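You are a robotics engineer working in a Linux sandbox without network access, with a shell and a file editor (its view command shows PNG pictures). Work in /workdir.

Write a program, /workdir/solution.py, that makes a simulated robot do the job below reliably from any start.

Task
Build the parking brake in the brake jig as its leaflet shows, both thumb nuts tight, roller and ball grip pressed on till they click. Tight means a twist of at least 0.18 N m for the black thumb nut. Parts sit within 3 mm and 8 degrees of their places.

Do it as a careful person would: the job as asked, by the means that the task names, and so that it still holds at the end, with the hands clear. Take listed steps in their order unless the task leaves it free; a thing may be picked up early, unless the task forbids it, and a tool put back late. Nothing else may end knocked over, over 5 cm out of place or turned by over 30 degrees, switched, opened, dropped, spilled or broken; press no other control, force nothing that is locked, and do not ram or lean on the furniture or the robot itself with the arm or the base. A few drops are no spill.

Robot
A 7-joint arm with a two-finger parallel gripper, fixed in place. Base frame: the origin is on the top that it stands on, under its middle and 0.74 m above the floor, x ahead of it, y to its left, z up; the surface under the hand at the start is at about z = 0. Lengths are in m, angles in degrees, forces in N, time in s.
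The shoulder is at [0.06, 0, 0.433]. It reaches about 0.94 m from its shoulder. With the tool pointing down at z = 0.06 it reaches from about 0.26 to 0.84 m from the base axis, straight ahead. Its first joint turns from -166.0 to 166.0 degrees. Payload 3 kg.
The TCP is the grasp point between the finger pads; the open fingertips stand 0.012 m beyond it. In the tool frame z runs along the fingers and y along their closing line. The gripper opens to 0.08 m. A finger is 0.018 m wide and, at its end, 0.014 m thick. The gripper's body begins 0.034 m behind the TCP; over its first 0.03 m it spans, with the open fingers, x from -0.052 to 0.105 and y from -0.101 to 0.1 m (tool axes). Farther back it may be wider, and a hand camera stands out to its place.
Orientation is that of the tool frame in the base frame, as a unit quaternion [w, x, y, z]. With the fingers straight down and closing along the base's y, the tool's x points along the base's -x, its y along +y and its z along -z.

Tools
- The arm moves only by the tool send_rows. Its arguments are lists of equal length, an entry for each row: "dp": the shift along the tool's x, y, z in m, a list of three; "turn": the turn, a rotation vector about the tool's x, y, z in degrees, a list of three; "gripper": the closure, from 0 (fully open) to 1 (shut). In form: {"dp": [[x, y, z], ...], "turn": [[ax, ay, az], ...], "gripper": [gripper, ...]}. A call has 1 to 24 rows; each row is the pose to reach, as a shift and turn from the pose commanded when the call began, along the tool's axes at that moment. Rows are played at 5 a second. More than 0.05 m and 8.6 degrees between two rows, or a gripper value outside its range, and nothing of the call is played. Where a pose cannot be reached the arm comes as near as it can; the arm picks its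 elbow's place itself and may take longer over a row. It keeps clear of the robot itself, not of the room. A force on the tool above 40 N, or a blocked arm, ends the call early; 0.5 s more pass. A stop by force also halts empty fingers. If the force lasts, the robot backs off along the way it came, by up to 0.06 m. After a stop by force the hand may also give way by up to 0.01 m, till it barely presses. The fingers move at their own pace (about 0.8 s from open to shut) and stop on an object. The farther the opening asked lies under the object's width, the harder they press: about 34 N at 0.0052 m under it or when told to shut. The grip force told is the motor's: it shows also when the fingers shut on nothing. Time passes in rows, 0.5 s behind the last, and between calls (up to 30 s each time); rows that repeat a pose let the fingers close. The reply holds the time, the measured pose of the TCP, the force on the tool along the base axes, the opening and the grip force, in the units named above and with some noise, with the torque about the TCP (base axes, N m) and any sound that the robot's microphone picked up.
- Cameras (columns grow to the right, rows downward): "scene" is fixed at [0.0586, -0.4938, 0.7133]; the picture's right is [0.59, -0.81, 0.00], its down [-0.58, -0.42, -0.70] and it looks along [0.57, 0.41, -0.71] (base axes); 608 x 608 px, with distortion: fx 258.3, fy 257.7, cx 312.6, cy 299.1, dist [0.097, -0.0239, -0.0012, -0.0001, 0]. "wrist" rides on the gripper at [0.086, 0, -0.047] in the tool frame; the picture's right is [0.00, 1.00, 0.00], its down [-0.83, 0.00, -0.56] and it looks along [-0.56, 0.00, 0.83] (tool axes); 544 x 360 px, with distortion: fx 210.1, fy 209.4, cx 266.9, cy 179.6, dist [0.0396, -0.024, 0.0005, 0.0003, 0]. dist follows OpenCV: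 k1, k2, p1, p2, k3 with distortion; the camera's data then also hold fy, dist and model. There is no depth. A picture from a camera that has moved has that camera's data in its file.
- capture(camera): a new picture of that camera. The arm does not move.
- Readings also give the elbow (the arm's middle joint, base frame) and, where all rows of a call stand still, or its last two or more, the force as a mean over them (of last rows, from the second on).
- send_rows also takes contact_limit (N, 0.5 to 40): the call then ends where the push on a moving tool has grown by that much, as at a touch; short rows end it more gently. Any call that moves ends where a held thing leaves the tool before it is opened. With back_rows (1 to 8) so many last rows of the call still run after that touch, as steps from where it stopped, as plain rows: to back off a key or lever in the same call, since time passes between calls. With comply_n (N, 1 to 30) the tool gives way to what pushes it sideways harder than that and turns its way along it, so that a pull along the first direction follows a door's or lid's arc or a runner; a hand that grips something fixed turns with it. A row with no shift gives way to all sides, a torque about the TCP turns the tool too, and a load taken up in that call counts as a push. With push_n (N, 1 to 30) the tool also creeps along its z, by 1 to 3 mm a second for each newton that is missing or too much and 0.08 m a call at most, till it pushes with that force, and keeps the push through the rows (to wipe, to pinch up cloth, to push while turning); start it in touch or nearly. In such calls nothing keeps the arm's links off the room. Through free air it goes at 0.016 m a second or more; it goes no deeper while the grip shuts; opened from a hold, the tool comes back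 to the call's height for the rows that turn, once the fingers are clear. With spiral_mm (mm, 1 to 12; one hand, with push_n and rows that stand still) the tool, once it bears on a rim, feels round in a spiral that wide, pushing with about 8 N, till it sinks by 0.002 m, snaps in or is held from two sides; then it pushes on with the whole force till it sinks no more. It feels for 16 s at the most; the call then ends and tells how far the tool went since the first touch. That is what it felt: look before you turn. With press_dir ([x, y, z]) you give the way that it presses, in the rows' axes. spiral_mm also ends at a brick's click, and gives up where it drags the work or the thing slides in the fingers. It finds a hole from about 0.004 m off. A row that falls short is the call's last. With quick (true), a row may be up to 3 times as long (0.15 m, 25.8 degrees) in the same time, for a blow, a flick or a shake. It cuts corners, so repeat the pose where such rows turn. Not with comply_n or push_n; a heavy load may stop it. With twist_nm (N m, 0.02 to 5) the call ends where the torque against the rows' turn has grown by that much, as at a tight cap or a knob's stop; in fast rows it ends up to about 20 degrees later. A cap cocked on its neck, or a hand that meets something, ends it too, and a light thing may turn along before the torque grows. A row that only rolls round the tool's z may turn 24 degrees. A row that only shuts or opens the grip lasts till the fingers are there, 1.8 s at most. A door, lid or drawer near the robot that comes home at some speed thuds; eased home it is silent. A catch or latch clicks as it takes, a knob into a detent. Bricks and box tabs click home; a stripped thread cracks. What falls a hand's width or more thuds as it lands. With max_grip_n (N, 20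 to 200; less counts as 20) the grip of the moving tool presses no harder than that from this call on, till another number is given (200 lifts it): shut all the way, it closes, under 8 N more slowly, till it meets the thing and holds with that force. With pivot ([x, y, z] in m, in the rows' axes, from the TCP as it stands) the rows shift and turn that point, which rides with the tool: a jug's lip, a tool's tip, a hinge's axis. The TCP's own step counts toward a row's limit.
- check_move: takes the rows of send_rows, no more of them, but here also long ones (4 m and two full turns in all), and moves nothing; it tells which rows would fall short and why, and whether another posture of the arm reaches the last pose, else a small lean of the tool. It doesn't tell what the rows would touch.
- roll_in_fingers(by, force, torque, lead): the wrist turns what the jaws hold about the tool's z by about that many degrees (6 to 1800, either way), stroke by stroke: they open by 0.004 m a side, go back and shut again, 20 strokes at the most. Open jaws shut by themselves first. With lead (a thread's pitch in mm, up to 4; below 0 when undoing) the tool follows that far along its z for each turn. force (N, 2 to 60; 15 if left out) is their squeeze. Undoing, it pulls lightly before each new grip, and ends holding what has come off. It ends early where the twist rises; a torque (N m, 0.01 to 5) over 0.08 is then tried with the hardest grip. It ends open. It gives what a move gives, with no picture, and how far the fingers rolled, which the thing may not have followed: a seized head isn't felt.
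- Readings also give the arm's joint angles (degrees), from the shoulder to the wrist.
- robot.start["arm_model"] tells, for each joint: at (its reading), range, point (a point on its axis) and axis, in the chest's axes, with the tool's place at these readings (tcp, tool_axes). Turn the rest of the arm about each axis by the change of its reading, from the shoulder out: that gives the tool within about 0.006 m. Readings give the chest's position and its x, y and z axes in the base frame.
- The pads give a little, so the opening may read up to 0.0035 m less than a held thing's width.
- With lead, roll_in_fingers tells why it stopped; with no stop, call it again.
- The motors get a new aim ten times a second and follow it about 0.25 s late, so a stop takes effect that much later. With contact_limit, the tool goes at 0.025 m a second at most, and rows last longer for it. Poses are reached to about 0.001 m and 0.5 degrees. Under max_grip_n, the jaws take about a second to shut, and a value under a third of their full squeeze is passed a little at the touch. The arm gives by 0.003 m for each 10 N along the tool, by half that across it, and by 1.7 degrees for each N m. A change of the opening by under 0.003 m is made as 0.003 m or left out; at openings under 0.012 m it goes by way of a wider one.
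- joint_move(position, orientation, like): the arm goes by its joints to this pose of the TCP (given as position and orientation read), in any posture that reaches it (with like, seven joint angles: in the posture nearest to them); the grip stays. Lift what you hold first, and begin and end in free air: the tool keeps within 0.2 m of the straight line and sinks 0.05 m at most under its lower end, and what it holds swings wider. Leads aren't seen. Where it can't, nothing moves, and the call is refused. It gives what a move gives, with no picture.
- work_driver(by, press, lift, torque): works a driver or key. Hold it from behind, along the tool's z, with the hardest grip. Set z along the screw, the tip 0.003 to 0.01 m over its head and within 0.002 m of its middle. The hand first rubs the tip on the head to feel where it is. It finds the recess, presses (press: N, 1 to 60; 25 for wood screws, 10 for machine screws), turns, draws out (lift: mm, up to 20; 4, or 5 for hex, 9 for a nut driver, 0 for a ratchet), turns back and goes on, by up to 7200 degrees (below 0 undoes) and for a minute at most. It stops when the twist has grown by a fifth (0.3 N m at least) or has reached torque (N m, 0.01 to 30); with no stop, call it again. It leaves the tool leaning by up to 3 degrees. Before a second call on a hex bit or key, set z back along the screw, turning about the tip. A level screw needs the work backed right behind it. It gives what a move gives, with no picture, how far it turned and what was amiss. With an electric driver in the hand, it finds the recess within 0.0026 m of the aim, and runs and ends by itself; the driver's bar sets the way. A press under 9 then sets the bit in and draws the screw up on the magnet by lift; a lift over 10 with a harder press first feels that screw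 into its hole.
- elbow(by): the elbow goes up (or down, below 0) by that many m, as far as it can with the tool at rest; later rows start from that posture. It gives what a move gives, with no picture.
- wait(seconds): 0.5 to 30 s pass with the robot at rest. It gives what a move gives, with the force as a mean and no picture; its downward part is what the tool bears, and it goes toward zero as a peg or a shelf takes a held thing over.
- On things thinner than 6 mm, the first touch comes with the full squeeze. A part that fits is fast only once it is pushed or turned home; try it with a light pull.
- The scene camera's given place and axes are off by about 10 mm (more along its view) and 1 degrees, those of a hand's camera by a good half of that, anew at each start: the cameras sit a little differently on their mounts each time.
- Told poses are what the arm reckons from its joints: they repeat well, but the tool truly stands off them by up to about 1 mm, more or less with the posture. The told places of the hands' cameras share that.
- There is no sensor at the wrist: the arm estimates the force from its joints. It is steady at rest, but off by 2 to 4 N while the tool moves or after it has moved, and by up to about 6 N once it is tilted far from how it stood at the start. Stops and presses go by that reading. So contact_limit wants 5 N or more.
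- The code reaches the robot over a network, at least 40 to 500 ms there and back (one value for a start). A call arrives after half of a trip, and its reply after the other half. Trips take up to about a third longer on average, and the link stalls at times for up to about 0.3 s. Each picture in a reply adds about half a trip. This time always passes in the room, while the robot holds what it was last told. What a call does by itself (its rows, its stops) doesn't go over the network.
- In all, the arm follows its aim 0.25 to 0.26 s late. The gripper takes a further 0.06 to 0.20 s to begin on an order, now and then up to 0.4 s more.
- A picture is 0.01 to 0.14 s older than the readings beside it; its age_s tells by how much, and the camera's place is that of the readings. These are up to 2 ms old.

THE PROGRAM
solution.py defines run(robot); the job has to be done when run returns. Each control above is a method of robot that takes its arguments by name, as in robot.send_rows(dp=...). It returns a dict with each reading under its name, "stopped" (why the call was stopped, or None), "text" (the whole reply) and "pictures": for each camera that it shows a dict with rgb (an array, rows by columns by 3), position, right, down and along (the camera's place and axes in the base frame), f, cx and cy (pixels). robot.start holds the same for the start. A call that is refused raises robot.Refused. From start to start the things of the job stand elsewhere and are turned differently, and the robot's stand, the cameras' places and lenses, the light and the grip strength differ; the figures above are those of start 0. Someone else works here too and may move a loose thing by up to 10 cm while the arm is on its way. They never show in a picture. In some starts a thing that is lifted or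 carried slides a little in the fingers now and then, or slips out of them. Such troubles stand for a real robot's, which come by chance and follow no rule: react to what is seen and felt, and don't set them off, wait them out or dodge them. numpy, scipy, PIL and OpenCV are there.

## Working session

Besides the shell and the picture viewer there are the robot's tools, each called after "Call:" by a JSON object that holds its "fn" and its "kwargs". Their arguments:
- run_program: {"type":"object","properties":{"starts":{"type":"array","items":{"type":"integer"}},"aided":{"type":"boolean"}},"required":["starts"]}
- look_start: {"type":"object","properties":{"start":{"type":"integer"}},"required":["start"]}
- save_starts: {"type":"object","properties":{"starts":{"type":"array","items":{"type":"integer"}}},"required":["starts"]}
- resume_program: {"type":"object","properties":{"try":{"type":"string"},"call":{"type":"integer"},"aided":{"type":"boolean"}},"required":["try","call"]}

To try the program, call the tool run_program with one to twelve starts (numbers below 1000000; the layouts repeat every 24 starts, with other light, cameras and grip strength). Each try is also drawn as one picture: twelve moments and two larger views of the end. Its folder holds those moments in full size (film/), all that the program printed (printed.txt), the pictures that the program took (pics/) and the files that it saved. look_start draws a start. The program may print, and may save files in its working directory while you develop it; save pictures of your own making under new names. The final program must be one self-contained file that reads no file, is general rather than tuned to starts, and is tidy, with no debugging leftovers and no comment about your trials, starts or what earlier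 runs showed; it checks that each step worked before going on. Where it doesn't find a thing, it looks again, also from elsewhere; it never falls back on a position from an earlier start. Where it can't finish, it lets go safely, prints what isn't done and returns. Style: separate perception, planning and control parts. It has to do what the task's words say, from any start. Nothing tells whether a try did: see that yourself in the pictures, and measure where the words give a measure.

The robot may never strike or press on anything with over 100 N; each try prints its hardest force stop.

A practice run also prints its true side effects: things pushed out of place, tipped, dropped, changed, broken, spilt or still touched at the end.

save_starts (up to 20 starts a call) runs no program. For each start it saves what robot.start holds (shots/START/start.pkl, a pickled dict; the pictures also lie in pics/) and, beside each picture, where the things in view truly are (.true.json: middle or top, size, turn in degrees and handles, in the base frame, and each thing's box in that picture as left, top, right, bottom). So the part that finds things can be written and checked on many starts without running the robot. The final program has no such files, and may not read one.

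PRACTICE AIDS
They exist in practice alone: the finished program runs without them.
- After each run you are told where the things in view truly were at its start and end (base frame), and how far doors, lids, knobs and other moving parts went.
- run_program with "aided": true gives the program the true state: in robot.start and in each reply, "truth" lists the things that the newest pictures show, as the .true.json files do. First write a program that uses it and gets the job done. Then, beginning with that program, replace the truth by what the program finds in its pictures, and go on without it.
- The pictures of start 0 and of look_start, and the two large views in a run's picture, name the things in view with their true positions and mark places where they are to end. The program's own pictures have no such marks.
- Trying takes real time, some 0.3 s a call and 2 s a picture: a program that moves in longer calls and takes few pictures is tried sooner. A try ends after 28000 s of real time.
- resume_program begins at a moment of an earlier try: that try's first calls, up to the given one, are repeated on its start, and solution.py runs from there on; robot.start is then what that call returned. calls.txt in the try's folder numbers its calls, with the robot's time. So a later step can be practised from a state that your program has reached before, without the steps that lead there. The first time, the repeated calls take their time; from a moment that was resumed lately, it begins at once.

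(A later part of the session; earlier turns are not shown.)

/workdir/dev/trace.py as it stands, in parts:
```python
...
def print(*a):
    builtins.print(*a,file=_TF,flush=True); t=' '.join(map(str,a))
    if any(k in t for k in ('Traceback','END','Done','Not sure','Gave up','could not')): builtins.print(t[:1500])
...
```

```bash
cd /workdir; cat src/g_job.py; cat src/b2_seats.py
```

```text
# ======================================================================================================================
# The job
# ======================================================================================================================

class Job:
    """Clears the jig and goes through the leaflet's steps, checking each one and trying again where it failed."""
    TRIES = 24

    def __init__(self, robot):
        self.station = Station(robot)
        self.handler, self.arm, self.world = Handler(self.station), self.station.arm, self.station.world
        self.home, self.snags, self.shaken = self.arm.joints, Counter(), False

    def persist(self, step, tries=TRIES):
        """Repeats a step until it tells that it is done. A sum without a solution counts as a trouble, too."""
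        troubled = False
        for _ in range(tries):
            try:
                if troubled:
                    troubled = False
                    self.recover()
                if step():
                    return
            except (Trouble, ValueError) as trouble:
                print(f'Trying again: {trouble}.')
                troubled = True
        raise Trouble('too many tries failed')

    def recover(self):
        """Gets the hand clear after a trouble, and seeks a part that was dropped."""
        station, jig, where = self.station, self.world.jig, self.arm.tool
        self.arm.rest()
        self.shaken |= jig.pose is not None and np.linalg.norm((where[:3, 3] - jig.centre)[:2]) < 0.17
        dropped = station.held if station.held and not self.handler.holds() else None
        if dropped:
            station.held, dropped.pose = None, None
        if where[2, 3] < 0.13:
            self.arm.line(shifted(self.arm.aim, 0.03 * EZ), 4 * MM, contact_limit=15)
        if dropped:
            station.find_again(dropped, where[:3, 3])

    def review(self):
        """Looks whether the arms, the link and the cover still sit on their seats. One that doesn't is loose again,
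        with all that came after it."""
        seats, views = self.world.filled_seats()[1:], self.views_of_brake()
        upset = [seat.part for seat in seats if not (seat.part.kind.round or self.sits(seat, views))]
        for seat in list(itertools.dropwhile(lambda seat: seat.part not in upset, seats)):
            seat.part = None
        for part in upset:
            self.station.inspect(part)

    def next_part(self, name):
        """The part of this name that is easiest to get at."""
        parts = [part for part in self.world.parts if part.name == name and part not in self.world.assembly()]
        if self.station.held in parts:
            return self.station.held
        for part in parts:
            if all(other.pose is None for other in parts):
                self.station.find_again(part)
        return min(parts, key=lambda part: np.inf if part.pose is None else len(self.world.lying_on(part))
                   + abs(np.linalg.norm(part.centre[:2]) - 0.5))

    def obstacle(self, part):
        """What has to be put aside before this part is built in, or None. Where a loose part is wedged in the brake,
        that is the part which was built in last."""
        world = self.world
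        wedged = [other for other in world.on_jig() if self.snags[other] >= 2 and world.lies_in_brake(other)]
        others = [other for other in world.on_jig() + world.lying_on(part) if wedged or other is not part]
        others += [top for other in others for top in world.lying_on(other)]
        if wedged and set(others) == set(wedged) and not world.filled_seats()[-1].fixing:
            last = world.filled_seats()[-1]
            others, last.part = [last.part], None
        return min(others, default=None,
                   key=lambda other: (self.snags[other] // 2, len(world.lying_on(other)), -other.centre[2]))

    def take(self, part, seat=None):
        """Takes a part, and keeps count of the tries that failed. Once one is gone, the others get a new chance."""
        self.snags[part] += 1
        self.handler.take(part, seat)
        self.snags = Counter(set(self.snags) - {part})

    def build_in(self, seat):
        """One go at bringing a part to its seat, or at clearing the way for that; tells whether it sits there now."""
        station, part, obstacle = self.station, self.next_part(seat.name), None
        if part.pose is None:
            raise Trouble(f'the {part.name} was not found')
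        if station.held is None:
            obstacle = self.obstacle(part)
            station.inspect(obstacle or part)
            if not obstacle and seat.bears(part):
                return self.check(part, seat)
            self.take(obstacle or part, None if obstacle else seat)
        if station.held is part and not obstacle and self.handler.put_on(seat):
            return self.check(part, seat)
        self.handler.put_aside()
        return False

    def advance(self):
        """One go at the first open seat, after a look at the brake if a trouble may have upset it."""
        seats = self.world.filled_seats()
        if self.shaken and self.station.held is None:
            if len(seats) > 3 and not seats[-1].fixing:
                self.review()
            self.shaken = False
        return self.build_in(self.world.open_seats()[0])

    def check(self, part, seat):
        """Looks whether the part sits on its seat, and notes just where. One that has clicked or is tight does."""
        station, views = self.station, [self.station.view()]
        views += station.look(part.centre, (0.17, 0.2), (40, 30, 50), 1 if part.kind.round else 2, views, part)
        station.follow(views, [(part.body, part.pose)], disturbed=True)
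        known, goal = self.world.shapes([part]), part.kind.likeness_near(seat.pose, part.pose)
        if not (seat.fixing or sits_at(part.kind, goal, views, known)):
            raise Trouble(f'the {part.name} does not sit on its seat')
        seat.part, part.pose = part, seat.pose
        if not part.kind.round:
            part.pose = seen_in_place(part.body, seat.pose, views, known, 1 * MM)
        return True

    def views_of_brake(self):
        views = self.station.look(self.world.jig.centre + 0.03 * EZ, (0.22, 0.25), (35, 45, 25), 3)
        if not views:
            raise Trouble('there is no free way to a view of the brake')
        self.station.follow(views, [(part.body, part.pose) for part in self.world.on_jig()], disturbed=True)
        return views

    def sits(self, seat, views):
        return sits_at(seat.part.kind, seat.pose, views, self.world.shapes([seat.part]))

    def look_over(self):
        """The names of the finished brake's topmost parts that don't sit on their seats. They hold all the others."""
        views = self.views_of_brake()
        return [seat.name for seat in self.world.seats
                if (seat.fixing or seat.name == 'cover') and not self.sits(seat, views)]

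    def build(self):
        self.persist(self.station.take_stock)
        for _ in range(3 * len(self.world.seats)):
            self.persist(self.advance)
            if not self.world.open_seats():
                break
        else:
            raise Trouble('the brake came apart too often')
        amiss = self.look_over()
        print(f'Not sure that these still sit right: {", ".join(amiss)}.' if amiss else 'Done: the brake is built.')

    def go_home(self):
        """One go at putting down what the hand still holds, and taking the arm back to where it began."""
        if self.station.held:
            self.handler.put_aside()
        return self.station.go(self.home)

    def withdraw(self):
        try:
            self.persist(self.go_home, tries=4)
        except Trouble:
            self.handler.give_up()


def run(robot):
    job = Job(robot)
    try:
        job.build()
    except Trouble as trouble:
        left = [seat.name for seat in job.world.open_seats()]
        print(f'Gave up: {trouble}. Not done: {", ".join(left) or "the last look"}.')
    try:
        job.withdraw()
    except Trouble as trouble:
        print(f'The hand could not withdraw: {trouble}.')


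# ======================================================================================================================
# The leaflet
# ======================================================================================================================

class Seat:
    """One step of the leaflet. place() tells where its part goes, from where the parts before it really sit. The part
    meets its pins at entry above that, and the tool may lean by so much as it puts the part there. A part that is
    screwed or pressed on slides freely only till it stands off by so much."""
    FIXINGS = {None: (25, 2), 'screw': (6, 9.2), 'press': (12, 4)}

    def __init__(self, name, place, entry, fixing=None):
        self.name, self.place, self.entry, self.fixing, self.part = name, place, entry * MM, fixing, None
        self.lean, self.stand_off = np.multiply(self.FIXINGS[fixing], (1, MM))

    @property
    def pose(self):
        return self.place()

    def bears(self, part):
        """Whether a part that needs no fixing lies here already."""
        distance, angle = apart(part.pose, part.kind.likeness_near(self.pose, part.pose))
        return distance < 2 * MM and angle < 4 and not self.fixing


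def point_on(thing, x, y, z):
    return apply(thing.pose, np.array([x, y, z]) * MM)


def level_pose(origin, towards):
    return flat_pose(*origin, np.degrees(np.arctan2(*(towards - origin)[1::-1])))


def leaflet_steps(jig):
    """The seats in the leaflet's order."""
    def on(bearer, x, height):
        return lambda: bearer.part.pose @ flat_pose(x * MM, 0, height * MM)

    def between_guides(stud, guides, yaw):
        spin = flat_pose(0, 0, 0, yaw)
        return lambda: level_pose(point_on(mount.part, stud, 0, 11), point_on(jig, *guides, 0)) @ spin

    def across_pins():
        first, second = point_on(lever.part, 28, 0, 10), point_on(shoe_arm.part, 40, 0, 10)
        return level_pose((first + second) / 2, second) @ flat_pose(-LINK_PITCH / 2 * MM, 0, 0)

    def on_both_studs(name, height, fixing=None):
        return [Seat(name, on(mount, stud, height), 50 - height, fixing) for stud in (0, STUD_PITCH)]

    mount = Seat('mount', lambda: jig.pose @ flat_pose(-8 * MM, 5 * MM, 14 * MM), 9.2)
    lever = Seat('lever', between_guides(0, (-63.2, 51.3), 180), 39)
    shoe_arm = Seat('shoe arm', between_guides(STUD_PITCH, (58.05, -52.1), 0), 39)
    return [mount, *on_both_studs('bush', 8), lever, shoe_arm, Seat('link', across_pins, 10.5),
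            *on_both_studs('collar', 22), Seat('cover', on(mount, 0, 33), 17),
            *on_both_studs('thumb nut', 39, 'screw'), Seat('roller', on(shoe_arm, 72, 10), 36, 'press'),
            Seat('ball grip', on(lever, -95, 10), 14, 'press')]
```

View /workdir/runs/032_start321/film.png

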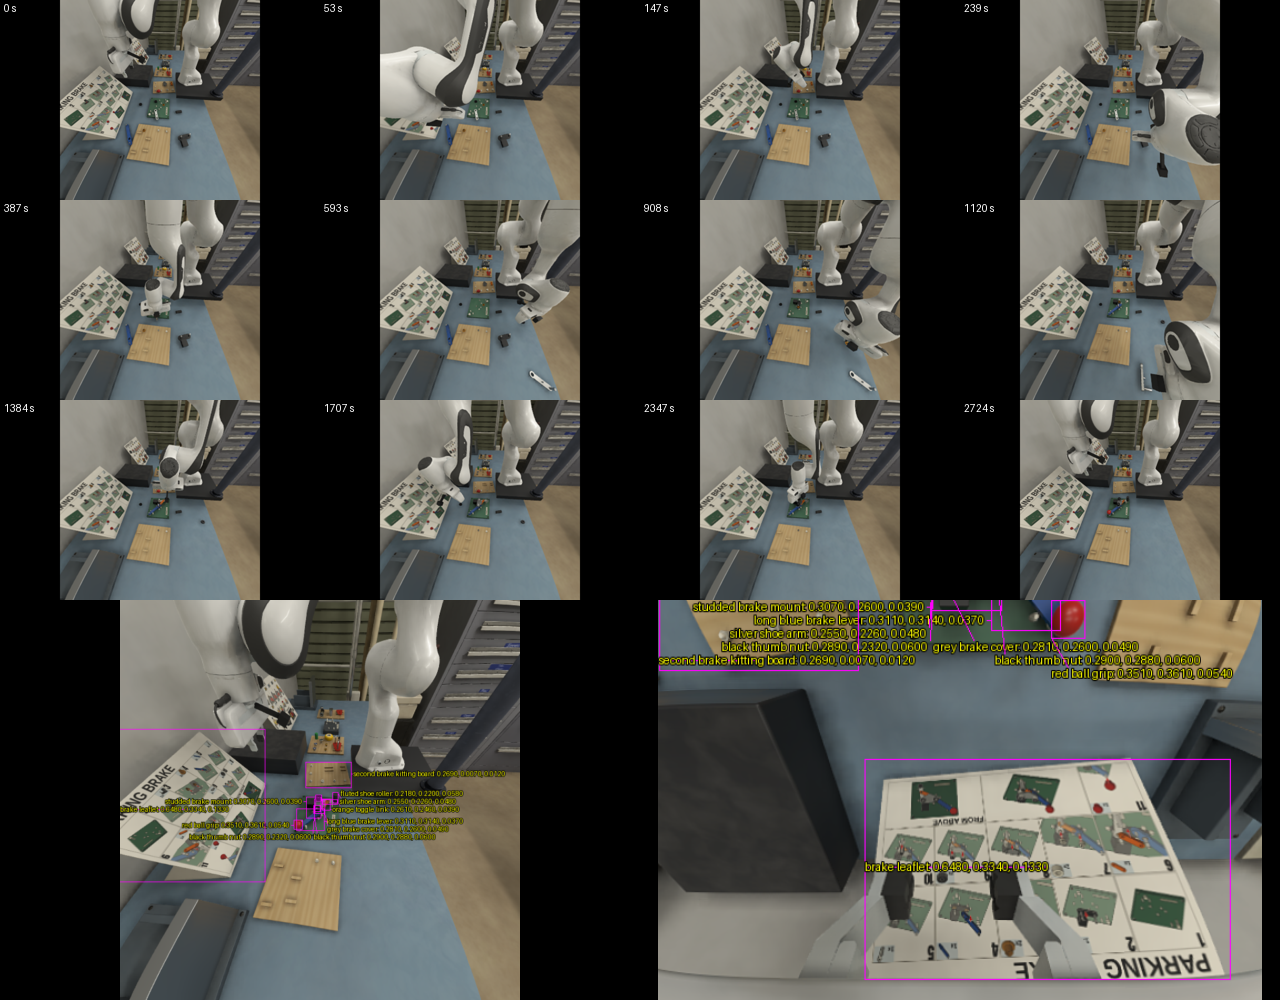

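Call:
{"fn": "run_program", "kwargs": {"starts": [324,325,326,327,328,329]}}

```text
start 324: the program ran to its end; ended at 2105 s after 1071 calls; force stops 0; side effects: none; picture: runs/033_start324/film.png
truly, at the start (base frame, m): studded brake mount middle [0.243, 0.443, 0.025], turned 3.0 degrees; flanged bronze bush middle [0.309, 0.325, 0.007], turned -176.0 degrees; white nylon collar middle [0.558, 0.202, 0.024], turned -4.0 degrees; flanged bronze bush middle [0.318, 0.444, 0.007], turned 19.0 degrees; white nylon collar middle [0.562, 0.257, 0.024], turned -4.0 degrees; long blue brake lever middle [0.05, 0.312, 0.021], turned -51.0 degrees; silver shoe arm middle [0.44, 0.229, 0.037], turned -90.0 degrees; orange toggle link middle [0.658, 0.193, 0.022], turned -4.0 degrees; grey brake cover middle [0.662, 0.263, 0.021], turned -4.0 degrees; black thumb nut middle [0.768, 0.221, 0.008], turned 71.0 degrees; black thumb nut middle [0.347, 0.401, 0.008], turned 70.0 degrees; red ball grip middle [0.581, 0.477, 0.015], turned -157.0 degrees; fluted shoe roller middle [0.41, 0.122, 0.011], turned 17.0 degrees; brake leaflet middle [0.415, 0.626, 0.133], turned -2.0 degrees; first brake kitting board middle [0.149, 0.252, 0.012], turned -15.0 degrees
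truly, at the end (base frame, m): studded brake mount middle [0.44, 0.307, 0.039], turned 0.0 degrees; long blue brake lever middle [0.387, 0.311, 0.037], turned 140.0 degrees; silver shoe arm middle [0.474, 0.255, 0.048], turned -80.0 degrees; orange toggle link middle [0.454, 0.26, 0.039], turned -29.0 degrees; grey brake cover middle [0.441, 0.281, 0.049], turned -1.0 degrees; black thumb nut middle [0.468, 0.289, 0.06], turned 102.0 degrees; black thumb nut middle [0.412, 0.29, 0.06], turned 13.0 degrees; red ball grip middle [0.34, 0.351, 0.054], turned 21.0 degrees; fluted shoe roller middle [0.48, 0.218, 0.058], turned 4.0 degrees; brake leaflet middle [0.415, 0.626, 0.133], turned -2.0 degrees; first brake kitting board middle [0.149, 0.252, 0.012], turned -15.0 degrees
Done: the brake is built.

start 325: the program ran to its end; ended at 2278 s after 1109 calls; force stops 0; side effects: none; picture: runs/033_start325/film.png
truly, at the start (base frame, m): studded brake mount middle [0.27, -0.012, 0.035], turned 55.0 degrees; flanged bronze bush middle [0.196, 0.086, 0.007], turned 41.0 degrees; white nylon collar middle [0.53, -0.403, 0.024], turned -10.0 degrees; flanged bronze bush middle [0.525, -0.06, 0.021], turned -106.0 degrees; white nylon collar middle [0.539, -0.349, 0.024], turned -10.0 degrees; long blue brake lever middle [0.527, 0.131, 0.018], turned -150.0 degrees; silver shoe arm middle [0.387, -0.186, 0.023], turned -103.0 degrees; orange toggle link middle [0.628, -0.422, 0.022], turned -10.0 degrees; grey brake cover middle [0.64, -0.353, 0.021], turned -10.0 degrees; black thumb nut middle [0.443, -0.017, 0.022], turned -79.0 degrees; black thumb nut middle [0.685, -0.066, 0.008], turned -153.0 degrees; red ball grip middle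 [0.509, -0.101, 0.031], turned -146.0 degrees; fluted shoe roller middle [0.612, -0.009, 0.011], turned -114.0 degrees; second brake kitting board middle [0.614, -0.329, 0.012], turned -10.0 degrees; first brake kitting board middle [0.346, 0.071, 0.012], turned -45.0 degrees
truly, at the end (base frame, m): studded brake mount middle [0.529, -0.094, 0.039], turned -45.0 degrees; long blue brake lever middle [0.494, -0.053, 0.037], turned 94.0 degrees; silver shoe arm middle [0.515, -0.154, 0.048], turned -126.0 degrees; orange toggle link middle [0.505, -0.137, 0.039], turned -73.0 degrees; grey brake cover middle [0.51, -0.112, 0.049], turned -46.0 degrees; black thumb nut middle [0.496, -0.086, 0.06], turned -109.0 degrees; black thumb nut middle [0.535, -0.126, 0.06], turned 140.0 degrees; red ball grip middle [0.489, 0.008, 0.054], turned -179.0 degrees; fluted shoe roller middle [0.493, -0.185, 0.058], turned -57.0 degrees; second brake kitting board middle [0.614, -0.329, 0.012], turned -10.0 degrees; first brake kitting board middle [0.346, 0.071, 0.012], turned -45.0 degrees
Trying again: a part slipped out of the fingers.
Trying again: a part slipped out of the fingers.
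Trying again: a part slipped out of the fingers.
Done: the brake is built.

start 326: the program ran to its end; ended at 2134 s after 1075 calls; force stops 0; side effects: none; picture: runs/033_start326/film.png
truly, at the start (base frame, m): studded brake mount middle [0.405, 0.137, 0.025], turned 21.0 degrees; flanged bronze bush middle [0.508, 0.407, 0.007], turned -128.0 degrees; white nylon collar middle [0.546, 0.139, 0.024], turned -2.0 degrees; flanged bronze bush middle [0.031, 0.319, 0.007], turned 98.0 degrees; white nylon collar middle [0.549, 0.194, 0.024], turned -2.0 degrees; long blue brake lever middle [0.274, 0.457, 0.012], turned -176.0 degrees; silver shoe arm middle [0.235, 0.157, 0.023], turned 16.0 degrees; orange toggle link middle [0.646, 0.133, 0.022], turned -2.0 degrees; grey brake cover middle [0.649, 0.203, 0.021], turned -2.0 degrees; black thumb nut middle [0.513, 0.476, 0.008], turned 169.0 degrees; black thumb nut middle [0.396, 0.325, 0.022], turned 149.0 degrees; red ball grip middle [0.58, 0.463, 0.015], turned 79.0 degrees; fluted shoe roller middle [0.784, 0.255, 0.011], turned -13.0 degrees; second brake kitting board middle [0.62, 0.224, 0.012], turned -2.0 degrees
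truly, at the end (base frame, m): studded brake mount middle [0.44, 0.308, 0.039], turned -2.0 degrees; white nylon collar middle [0.412, 0.291, 0.041], turned 18.0 degrees; white nylon collar middle [0.468, 0.289, 0.041], turned -28.0 degrees; long blue brake lever middle [0.386, 0.312, 0.037], turned 140.0 degrees; silver shoe arm middle [0.474, 0.255, 0.048], turned -81.0 degrees; orange toggle link middle [0.454, 0.261, 0.039], turned 151.0 degrees; grey brake cover middle [0.44, 0.281, 0.049], turned -2.0 degrees; black thumb nut middle [0.468, 0.289, 0.06], turned 80.0 degrees; black thumb nut middle [0.412, 0.291, 0.06], turned 35.0 degrees; red ball grip middle [0.339, 0.351, 0.054], turned 14.0 degrees; fluted shoe roller middle [0.479, 0.218, 0.058], turned 108.0 degrees; second brake kitting board middle [0.62, 0.224, 0.012], turned -2.0 degrees
Trying again: a part slipped out of the fingers.
Done: the brake is built.

start 327: the program ran to its end; ended at 2302 s after 1174 calls; force stops 0; side effects: none; picture: runs/033_start327/film.png
truly, at the start (base frame, m): studded brake mount middle [0.339, 0.436, 0.035], turned -72.0 degrees; flanged bronze bush middle [0.306, 0.341, 0.021], turned 71.0 degrees; white nylon collar middle [0.164, 0.113, 0.024], turned -89.0 degrees; white nylon collar middle [0.219, 0.114, 0.024], turned -89.0 degrees; long blue brake lever middle [0.469, 0.443, 0.012], turned -57.0 degrees; silver shoe arm middle [0.254, 0.628, 0.023], turned 11.0 degrees; orange toggle link middle [0.164, 0.013, 0.022], turned -89.0 degrees; grey brake cover middle [0.234, 0.014, 0.021], turned -89.0 degrees; black thumb nut middle [0.385, 0.175, 0.008], turned -132.0 degrees; black thumb nut middle [0.349, 0.29, 0.022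], turned 84.0 degrees; red ball grip middle [0.252, 0.194, 0.029], turned -69.0 degrees; fluted shoe roller middle [0.223, 0.347, 0.025], turned -63.0 degrees; brake leaflet middle [0.638, 0.293, 0.133], turned -93.0 degrees; first brake kitting board middle [0.295, 0.505, 0.012], turned -90.0 degrees
truly, at the end (base frame, m): studded brake mount middle [0.308, 0.26, 0.039], turned -92.0 degrees; long blue brake lever middle [0.313, 0.315, 0.037], turned 49.0 degrees; silver shoe arm middle [0.256, 0.227, 0.048], turned -169.0 degrees; orange toggle link middle [0.262, 0.247, 0.039], turned 61.0 degrees; grey brake cover middle [0.282, 0.261, 0.049], turned -93.0 degrees; black thumb nut middle [0.291, 0.289, 0.06], turned -35.0 degrees; black thumb nut middle [0.289, 0.233, 0.06], turned -32.0 degrees; red ball grip middle [0.353, 0.361, 0.054], turned -112.0 degrees; fluted shoe roller middle [0.219, 0.22, 0.058], turned 108.0 degrees; brake leaflet middle [0.638, 0.293, 0.133], turned -93.0 degrees; first brake kitting board middle [0.295, 0.505, 0.012], turned -90.0 degrees; second brake kitting board middle [0.269, 0.051, 0.012], turned -94.0 degrees
Trying again: the grip on the bush missed.
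Trying again: the grip on the cover missed.
Done: the brake is built.

start 328: the program ran to its end; ended at 2874 s after 1163 calls; force stops 0; side effects: none; picture: runs/033_start328/film.png
truly, at the start (base frame, m): studded brake mount middle [0.422, 0.288, 0.025], turned 3.0 degrees; flanged bronze bush middle [0.274, 0.226, 0.021], turned -141.0 degrees; white nylon collar middle [0.186, 0.023, 0.024], turned -90.0 degrees; flanged bronze bush middle [0.107, 0.428, 0.017], turned 74.0 degrees; white nylon collar middle [0.241, 0.023, 0.024], turned -90.0 degrees; long blue brake lever middle [0.149, 0.366, 0.022], turned -174.0 degrees; silver shoe arm middle [0.315, 0.426, 0.037], turned 76.0 degrees; orange toggle link middle [0.185, -0.077, 0.022], turned -90.0 degrees; grey brake cover middle [0.255, -0.077, 0.021], turned -90.0 degrees; black thumb nut middle [0.319, -0.009, 0.018], turned -46.0 degrees; black thumb nut middle [0.377, -0.086, 0.018], turned 25.0 degrees; red ball grip middle [0.33, 0.123, 0.029], turned -133.0 degrees; fluted shoe roller middle [0.355, -0.192, 0.011], turned -109.0 degrees; second brake kitting board middle [0.275, -0.047, 0.012], turned -90.0 degrees; blue-sealed bearing middle [0.365, -0.305, 0.022], turned -90.0 degrees; gold axle spacer middle [0.295, -0.305, 0.022], turned -90.0 degrees
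truly, at the end (base frame, m): studded brake mount middle [0.308, 0.16, 0.039], turned -91.0 degrees; white nylon collar middle [0.289, 0.133, 0.041], turned -165.0 degrees; long blue brake lever middle [0.312, 0.214, 0.037], turned 49.0 degrees; silver shoe arm middle [0.255, 0.126, 0.048], turned -169.0 degrees; orange toggle link middle [0.26, 0.146, 0.039], turned -119.0 degrees; grey brake cover middle [0.282, 0.161, 0.049], turned -91.0 degrees; black thumb nut middle [0.289, 0.132, 0.06], turned -137.0 degrees; black thumb nut middle [0.29, 0.188, 0.06], turned 109.0 degrees; red ball grip middle [0.352, 0.26, 0.054], turned -170.0 degrees; fluted shoe roller middle [0.218, 0.12, 0.058], turned -103.0 degrees; second brake kitting board middle [0.275, -0.047, 0.012], turned -90.0 degrees; blue-sealed bearing middle [0.365, -0.305, 0.022], turned -90.0 degrees; gold axle spacer middle [0.295, -0.305, 0.022], turned -90.0 degrees; blue-sealed bearing middle [0.365, -0.36, 0.022], turned -90.0 degrees; gold axle spacer middle [0.295, -0.36, 0.022], turned -90.0 degrees; silver thumb nut middle [0.331, -0.397, 0.026], turned -90.0 degrees
Done: the brake is built.

start 329: the program ran to its end; ended at 2411 s after 1277 calls; force stops 0; side effects: none; picture: runs/033_start329/film.png
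truly, at the start (base frame, m): studded brake mount middle [0.427, 0.298, 0.025], turned -3.0 degrees; flanged bronze bush middle [0.617, 0.222, 0.011], turned 79.0 degrees; white nylon collar middle [0.21, -0.09, 0.024], turned -134.0 degrees; flanged bronze bush middle [0.358, 0.168, 0.007], turned 115.0 degrees; white nylon collar middle [0.249, -0.128, 0.024], turned -134.0 degrees; long blue brake lever middle [0.687, 0.139, 0.021], turned 103.0 degrees; silver shoe arm middle [0.486, -0.072, 0.032], turned 147.0 degrees; orange toggle link middle [0.138, -0.16, 0.022], turned -134.0 degrees; grey brake cover middle [0.188, -0.209, 0.021], turned -134.0 degrees; black thumb nut middle [0.342, -0.013, 0.022], turned -67.0 degrees; black thumb nut middle [0.39, -0.124, 0.022], turned -3.0 degrees; red ball grip middle [0.226, -0.264, 0.025], turned 163.0 degrees; fluted shoe roller middle [0.295, 0.121, 0.011], turned -36.0 degrees; first brake kitting board middle [0.552, 0.139, 0.012], turned -139.0 degrees
truly, at the end (base frame, m): studded brake mount middle [0.402, -0.034, 0.039], turned -137.0 degrees; white nylon collar middle [0.41, -0.001, 0.041], turned -116.0 degrees; long blue brake lever middle [0.443, 0.001, 0.037], turned 5.0 degrees; silver shoe arm middle [0.341, -0.02, 0.048], turned 145.0 degrees; orange toggle link middle [0.359, -0.011, 0.039], turned -164.0 degrees; grey brake cover middle [0.384, -0.014, 0.049], turned -137.0 degrees; black thumb nut middle [0.41, -0.001, 0.06], turned -161.0 degrees; black thumb nut middle [0.369, -0.04, 0.06], turned -67.0 degrees; red ball grip middle [0.505, 0.007, 0.054], turned 164.0 degrees; fluted shoe roller middle [0.31, 0.001, 0.058], turned 56.0 degrees; first brake kitting board middle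 [0.552, 0.139, 0.012], turned -139.0 degrees
Trying again: a part slipped out of the fingers.
Trying again: a part slipped out of the fingers.
Trying again: a part slipped out of the fingers.
Done: the brake is built.
```

Call:
{"fn": "run_program", "kwargs": {"starts": [330,331,332,333,334,335]}}

```text
start 330: the program ran to its end; ended at 2090 s after 1037 calls; force stops 0; side effects: none; picture: runs/034_start330/film.png
truly, at the start (base frame, m): studded brake mount middle [0.446, -0.047, 0.025], turned 79.0 degrees; flanged bronze bush middle [0.4, 0.066, 0.007], turned 120.0 degrees; white nylon collar middle [0.636, 0.154, 0.024], turned -1.0 degrees; flanged bronze bush middle [0.392, 0.182, 0.021], turned -41.0 degrees; white nylon collar middle [0.637, 0.209, 0.024], turned -1.0 degrees; long blue brake lever middle [0.471, 0.349, 0.022], turned 111.0 degrees; silver shoe arm middle [0.353, 0.436, 0.023], turned -42.0 degrees; orange toggle link middle [0.736, 0.15, 0.022], turned -1.0 degrees; grey brake cover middle [0.737, 0.22, 0.021], turned -1.0 degrees; black thumb nut middle [0.681, 0.278, 0.018], turned 71.0 degrees; black thumb nut middle [0.424, 0.24, 0.022], turned -34.0 degrees; red ball grip middle [0.587, 0.355, 0.015], turned -118.0 degrees; fluted shoe roller middle [0.747, 0.275, 0.021], turned -25.0 degrees
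truly, at the end (base frame, m): studded brake mount middle [0.49, 0.257, 0.039], turned -1.0 degrees; white nylon collar middle [0.462, 0.24, 0.041], turned -108.0 degrees; long blue brake lever middle [0.436, 0.261, 0.037], turned 141.0 degrees; silver shoe arm middle [0.524, 0.205, 0.048], turned -81.0 degrees; orange toggle link middle [0.505, 0.211, 0.039], turned -29.0 degrees; grey brake cover middle [0.49, 0.231, 0.049], turned -2.0 degrees; black thumb nut middle [0.518, 0.239, 0.06], turned 42.0 degrees; black thumb nut middle [0.462, 0.24, 0.06], turned -115.0 degrees; red ball grip middle [0.389, 0.3, 0.054], turned -114.0 degrees; fluted shoe roller middle [0.53, 0.168, 0.058], turned -62.0 degrees
Done: the brake is built.

start 331: the program ran to its end; ended at 2040 s after 988 calls; force stops 0; side effects: none; picture: runs/034_start331/film.png
truly, at the start (base frame, m): studded brake mount middle [0.47, 0.084, 0.025], turned -102.0 degrees; flanged bronze bush middle [0.269, 0.11, 0.007], turned -79.0 degrees; white nylon collar middle [0.61, 0.142, 0.024], turned -22.0 degrees; flanged bronze bush middle [0.338, 0.074, 0.007], turned 131.0 degrees; white nylon collar middle [0.63, 0.193, 0.024], turned -22.0 degrees; long blue brake lever middle [0.299, 0.375, 0.016], turned 174.0 degrees; silver shoe arm middle [0.3, 0.26, 0.037], turned 7.0 degrees; orange toggle link middle [0.702, 0.103, 0.022], turned -22.0 degrees; grey brake cover middle [0.728, 0.168, 0.021], turned -22.0 degrees; black thumb nut middle [0.327, 0.426, 0.008], turned 142.0 degrees; black thumb nut middle [0.433, 0.198, 0.022], turned -155.0 degrees; red ball grip middle [0.685, 0.399, 0.015], turned 175.0 degrees; fluted shoe roller middle [0.498, 0.402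, 0.011], turned -92.0 degrees
truly, at the end (base frame, m): studded brake mount middle [0.491, 0.258, 0.039], turned -2.0 degrees; long blue brake lever middle [0.437, 0.262, 0.037], turned 140.0 degrees; silver shoe arm middle [0.524, 0.205, 0.048], turned -81.0 degrees; orange toggle link middle [0.505, 0.212, 0.039], turned 149.0 degrees; grey brake cover middle [0.491, 0.231, 0.049], turned -2.0 degrees; black thumb nut middle [0.519, 0.239, 0.06], turned 36.0 degrees; black thumb nut middle [0.463, 0.241, 0.06], turned -106.0 degrees; red ball grip middle [0.39, 0.301, 0.054], turned -133.0 degrees; fluted shoe roller middle [0.53, 0.168, 0.058], turned 97.0 degrees
Done: the brake is built.

start 332: the program ran to its end; ended at 2029 s after 1044 calls; force stops 0; side effects: none; picture: runs/034_start332/film.png
truly, at the start (base frame, m): studded brake mount middle [0.242, 0.108, 0.025], turned 45.0 degrees; flanged bronze bush middle [0.548, -0.028, 0.017], turned 33.0 degrees; white nylon collar middle [0.199, -0.093, 0.024], turned -135.0 degrees; flanged bronze bush middle [0.434, 0.247, 0.007], turned -129.0 degrees; white nylon collar middle [0.238, -0.132, 0.024], turned -135.0 degrees; long blue brake lever middle [0.581, 0.107, 0.022], turned -135.0 degrees; silver shoe arm middle [0.352, -0.07, 0.037], turned -119.0 degrees; orange toggle link middle [0.127, -0.163, 0.022], turned -135.0 degrees; grey brake cover middle [0.177, -0.212, 0.021], turned -135.0 degrees; black thumb nut middle [0.197, -0.38, 0.008], turned 131.0 degrees; black thumb nut middle [0.147, -0.304, 0.008], turned -69.0 degrees; red ball grip middle [0.432, -0.209, 0.015], turned -21.0 degrees; fluted shoe roller middle [0.386, -0.301, 0.011], turned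 146.0 degrees; second brake kitting board middle [0.212, -0.205, 0.012], turned -135.0 degrees; brake leaflet middle [0.671, -0.186, 0.133], turned -140.0 degrees; blue-sealed bearing middle [0.078, -0.438, 0.022], turned -135.0 degrees
truly, at the end (base frame, m): studded brake mount middle [0.366, -0.069, 0.039], turned -136.0 degrees; white nylon collar middle [0.333, -0.075, 0.041], turned -179.0 degrees; long blue brake lever middle [0.407, -0.034, 0.037], turned 4.0 degrees; silver shoe arm middle [0.305, -0.055, 0.048], turned 145.0 degrees; orange toggle link middle [0.323, -0.046, 0.039], turned -164.0 degrees; grey brake cover middle [0.348, -0.05, 0.049], turned -136.0 degrees; black thumb nut middle [0.373, -0.037, 0.06], turned 5.0 degrees; black thumb nut middle [0.333, -0.076, 0.06], turned -4.0 degrees; red ball grip middle [0.468, -0.03, 0.054], turned 57.0 degrees; fluted shoe roller middle [0.274, -0.034, 0.058], turned 28.0 degrees; second brake kitting board middle [0.212, -0.205, 0.012], turned -135.0 degrees; brake leaflet middle [0.671, -0.186, 0.133], turned -140.0 degrees; blue-sealed bearing middle [0.078, -0.438, 0.022], turned -135.0 degrees; gold axle spacer middle [0.028, -0.389, 0.022], turned -135.0 degrees
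Done: the brake is built.

start 333: the program ran to its end; ended at 2126 s after 947 calls; force stops 0; side effects: none; picture: runs/034_start333/film.png
truly, at the start (base frame, m): studded brake mount middle [0.328, -0.164, 0.025], turned -86.0 degrees; flanged bronze bush middle [0.533, -0.149, 0.021], turned -89.0 degrees; white nylon collar middle [0.556, -0.23, 0.024], turned -73.0 degrees; flanged bronze bush middle [0.59, 0.061, 0.007], turned -54.0 degrees; white nylon collar middle [0.607, -0.213, 0.024], turned -74.0 degrees; long blue brake lever middle [0.469, 0.108, 0.026], turned -59.0 degrees; silver shoe arm middle [0.341, 0.172, 0.033], turned -7.0 degrees; orange toggle link middle [0.583, -0.326, 0.022], turned -73.0 degrees; grey brake cover middle [0.65, -0.305, 0.021], turned -73.0 degrees; black thumb nut middle [0.612, 0.028, 0.008], turned -54.0 degrees; black thumb nut middle [0.661, 0.005, 0.008], turned 50.0 degrees; red ball grip middle [0.632, -0.218, 0.026], turned -112.0 degrees; fluted shoe roller middle [0.538, 0.141, 0.011], turned 55.0 degrees; brake leaflet middle [0.751, 0.185, 0.133], turned -44.0 degrees; first brake kitting board middle [0.356, 0.085, 0.012], turned -42.0 degrees; second brake kitting board middle [0.66, -0.271, 0.012], turned -73.0 degrees
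truly, at the end (base frame, m): studded brake mount middle [0.528, -0.093, 0.039], turned -46.0 degrees; long blue brake lever middle [0.493, -0.052, 0.037], turned 95.0 degrees; silver shoe arm middle [0.515, -0.154, 0.048], turned -125.0 degrees; orange toggle link middle [0.505, -0.137, 0.039], turned 107.0 degrees; grey brake cover middle [0.509, -0.112, 0.049], turned -46.0 degrees; black thumb nut middle [0.496, -0.086, 0.06], turned -140.0 degrees; black thumb nut middle [0.535, -0.126, 0.06], turned -28.0 degrees; red ball grip middle [0.488, 0.009, 0.054], turned -134.0 degrees; fluted shoe roller middle [0.494, -0.185, 0.058], turned -116.0 degrees; brake leaflet middle [0.751, 0.185, 0.133], turned -44.0 degrees; first brake kitting board middle [0.356, 0.085, 0.012], turned -42.0 degrees; second brake kitting board middle [0.662, -0.258, 0.012], turned -68.0 degrees
Trying again: the fingers met something beside the ball grip.
Done: the brake is built.

start 334: the program ran to its end; ended at 2659 s after 1272 calls; force stops 0; side effects: none; picture: runs/034_start334/film.png
truly, at the start (base frame, m): studded brake mount middle [0.06, 0.33, 0.035], turned 38.0 degrees; flanged bronze bush middle [0.428, 0.284, 0.021], turned 69.0 degrees; white nylon collar middle [0.64, 0.107, 0.024], turned 17.0 degrees; flanged bronze bush middle [0.405, 0.332, 0.021], turned -21.0 degrees; white nylon collar middle [0.623, 0.159, 0.024], turned 17.0 degrees; long blue brake lever middle [0.228, 0.461, 0.012], turned 104.0 degrees; silver shoe arm middle [0.362, 0.126, 0.023], turned 137.0 degrees; orange toggle link middle [0.736, 0.134, 0.022], turned 17.0 degrees; grey brake cover middle [0.715, 0.201, 0.021], turned 17.0 degrees; black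 thumb nut middle [0.383, 0.251, 0.022], turned -105.0 degrees; black thumb nut middle [0.428, 0.421, 0.008], turned 167.0 degrees; red ball grip middle [0.545, 0.281, 0.016], turned 104.0 degrees; fluted shoe roller middle [0.525, 0.429, 0.011], turned -53.0 degrees; first brake kitting board middle [0.154, 0.288, 0.012], turned -13.0 degrees
truly, at the end (base frame, m): studded brake mount middle [0.44, 0.308, 0.039], turned -1.0 degrees; long blue brake lever middle [0.386, 0.312, 0.037], turned 140.0 degrees; silver shoe arm middle [0.474, 0.255, 0.048], turned -81.0 degrees; orange toggle link middle [0.454, 0.261, 0.039], turned -29.0 degrees; grey brake cover middle [0.44, 0.281, 0.049], turned -2.0 degrees; black thumb nut middle [0.412, 0.29, 0.06], turned -121.0 degrees; black thumb nut middle [0.468, 0.289, 0.06], turned 93.0 degrees; red ball grip middle [0.339, 0.351, 0.054], turned 179.0 degrees; fluted shoe roller middle [0.48, 0.218, 0.058], turned -21.0 degrees; first brake kitting board middle [0.154, 0.288, 0.012], turned -13.0 degrees
Trying again: a part slipped out of the fingers.
Trying again: a part slipped out of the fingers.
Trying again: a part slipped out of the fingers.
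Trying again: the thumb nut has moved.
Done: the brake is built.

start 335: the program ran to its end; ended at 2603 s after 1179 calls; force stops 0; side effects: none; picture: runs/034_start335/film.png
truly, at the start (base frame, m): studded brake mount middle [0.057, 0.306, 0.032], turned 90.0 degrees; flanged bronze bush middle [0.215, 0.225, 0.017], turned 144.0 degrees; white nylon collar middle [0.632, 0.108, 0.024], turned 15.0 degrees; flanged bronze bush middle [0.199, 0.448, 0.012], turned -121.0 degrees; white nylon collar middle [0.618, 0.161, 0.024], turned 15.0 degrees; long blue brake lever middle [0.269, 0.508, 0.012], turned 144.0 degrees; silver shoe arm middle [0.349, 0.162, 0.03], turned -42.0 degrees; orange toggle link middle [0.729, 0.132, 0.022], turned 15.0 degrees; grey brake cover middle [0.711, 0.199, 0.021], turned 15.0 degrees; black thumb nut middle [0.729, 0.257, 0.018], turned 166.0 degrees; black thumb nut middle [0.424, 0.421, 0.008], turned -169.0 degrees; red ball grip middle [0.425, 0.288, 0.029], turned 89.0 degrees; fluted shoe roller middle [0.357, 0.272, 0.025], turned -150.0 degrees; first brake kitting board middle [0.172, 0.312, 0.012], turned 16.0 degrees; brake leaflet middle [0.42, 0.674, 0.133], turned 0.0 degrees
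truly, at the end (base frame, m): studded brake mount middle [0.44, 0.307, 0.039], turned 0.0 degrees; long blue brake lever middle [0.387, 0.311, 0.037], turned 140.0 degrees; silver shoe arm middle [0.474, 0.255, 0.048], turned -80.0 degrees; orange toggle link middle [0.455, 0.261, 0.039], turned -29.0 degrees; grey brake cover middle [0.441, 0.281, 0.049], turned -1.0 degrees; black thumb nut middle [0.468, 0.289, 0.06], turned -93.0 degrees; black thumb nut middle [0.412, 0.29, 0.06], turned 121.0 degrees; red ball grip middle [0.34, 0.351, 0.054], turned -106.0 degrees; fluted shoe roller middle [0.48, 0.218, 0.058], turned 127.0 degrees; first brake kitting board middle [0.172, 0.312, 0.012], turned 16.0 degrees; brake leaflet middle [0.42, 0.674, 0.133], turned 0.0 degrees
Trying again: a part slipped out of the fingers.
Trying again: a part slipped out of the fingers.
Trying again: a part slipped out of the fingers.
Done: the brake is built.
```

```bash
cd /workdir; cmp solution.py runs/034_start335/solution.py && echo same; for k in slipped "missed" "has moved" "met something" "Done: the brake"; do echo "$k: runs $(grep -l "$k" runs/03[1-4]_start*/printed.txt | wc -l) lines $(cat runs/03[1-4]_start*/printed.txt | grep -c "$k")"; done; cat runs/03[1-4]_start*/printed.txt | sort | uniq -c; grep -n -i -E "open\(|truth|pickle|start [0-9]|trial|debug|import " solution.py
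python3 - <<'E'
import glob,re
from PIL import Image,ImageDraw
runs=sorted(glob.glob('runs/03[1-4]_start*'))
W,H=320,212
im=Image.new('RGB',(W*6,H*4))
for i,r in enumerate(runs):
    ps=sorted(glob.glob(r+'/pics/*wrist*.png')+glob.glob(r+'/pics/*wrist*.jpg'),key=lambda p:int(re.findall(r'(\d+)_wrist',p)[0]))
    if not ps: print(r,'none'); continue
    p=Image.open(ps[-2]).convert('RGB'); w,h=p.size
    p=p.crop((w//2-130,h//2-86,w//2+130,h//2+86)).resize((W,H),Image.LANCZOS)
    ImageDraw.Draw(p).text((3,3),r[-3:],fill=(255,255,0))
    im.paste(p,(W*(i%6),H*(i//6)))
im.save('dev/v/ends.png'); print(len(runs),ps[-3:])
E
```

```text
same
slipped: runs 10 lines 23
missed: runs 6 lines 7
has moved: runs 2 lines 2
met something: runs 1 lines 1
Done: the brake: runs 24 lines 24
     24 Done: the brake is built.
     23 Trying again: a part slipped out of the fingers.
      1 Trying again: the ball grip has moved.
      1 Trying again: the fingers met something beside the ball grip.
      3 Trying again: the grip on the bush missed.
      1 Trying again: the grip on the cover missed.
      3 Trying again: the grip on the thumb nut missed.
      1 Trying again: the thumb nut has moved.
6:import itertools
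7:from collections import Counter
8:from functools import cached_property
10:import cv2
11:import numpy as np
12:from scipy.sparse.csgraph import dijkstra
13:from scipy.spatial import ConvexHull, cKDTree
14:from scipy.spatial.transform import Rotation
24 ['runs/034_start335/pics/1241_wrist.png', 'runs/034_start335/pics/1244_wrist.png', 'runs/034_start335/pics/1247_wrist.png']
```

View /workdir/dev/v/ends.png

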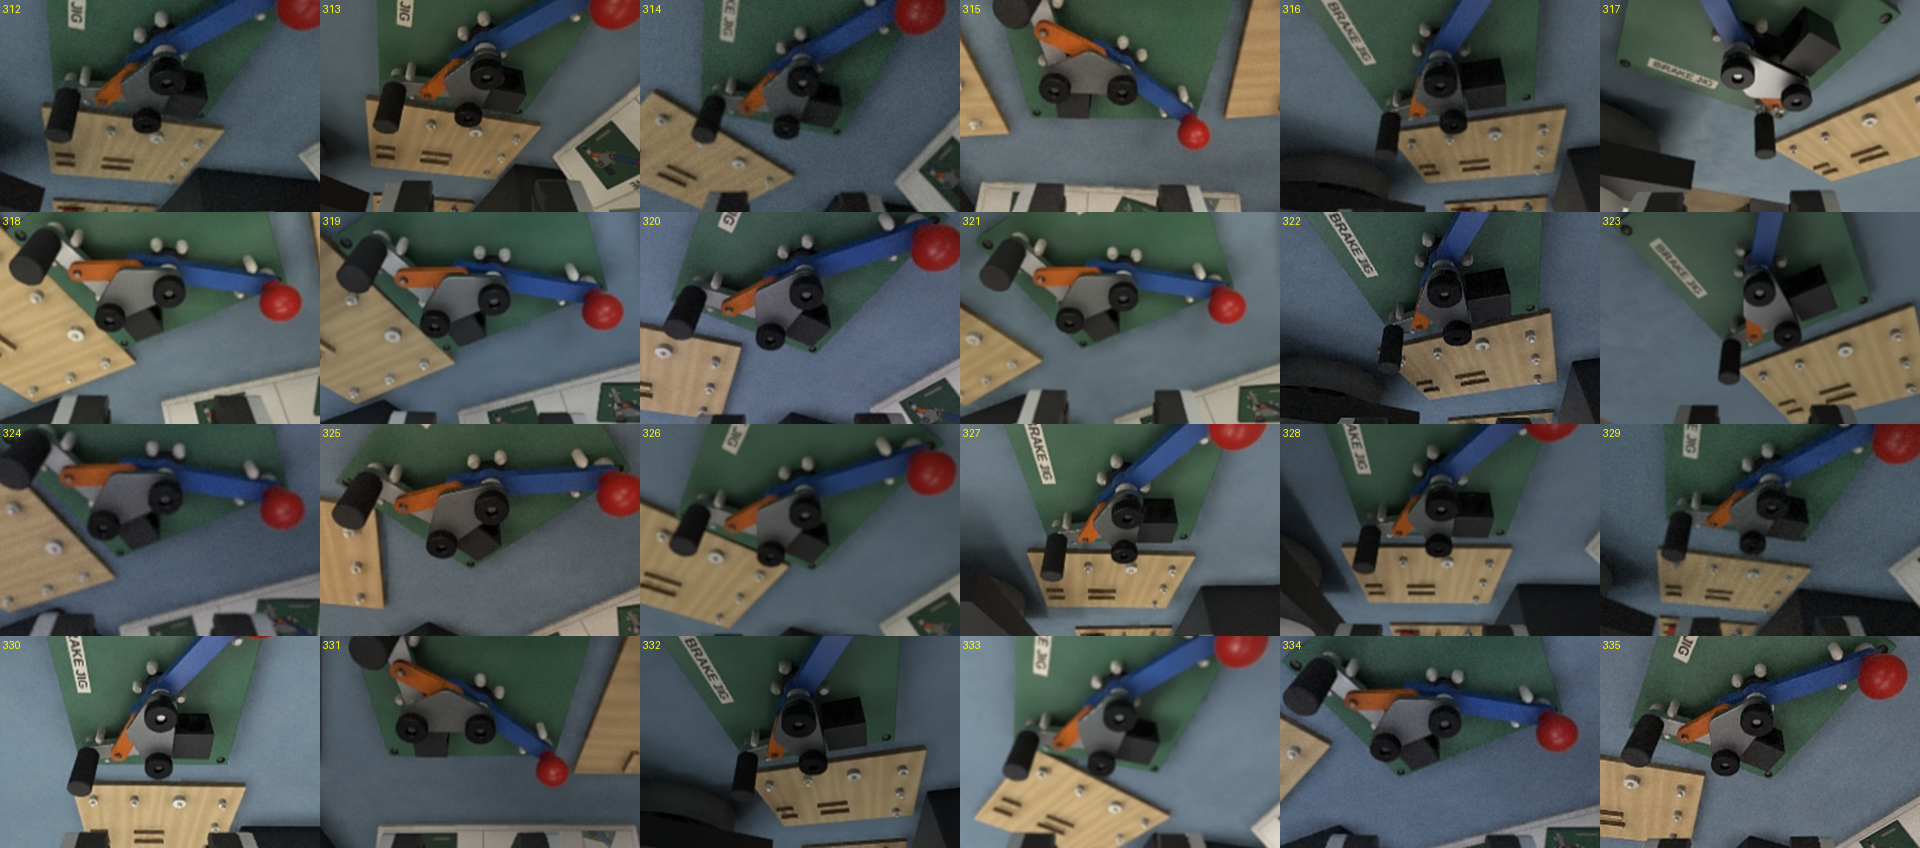

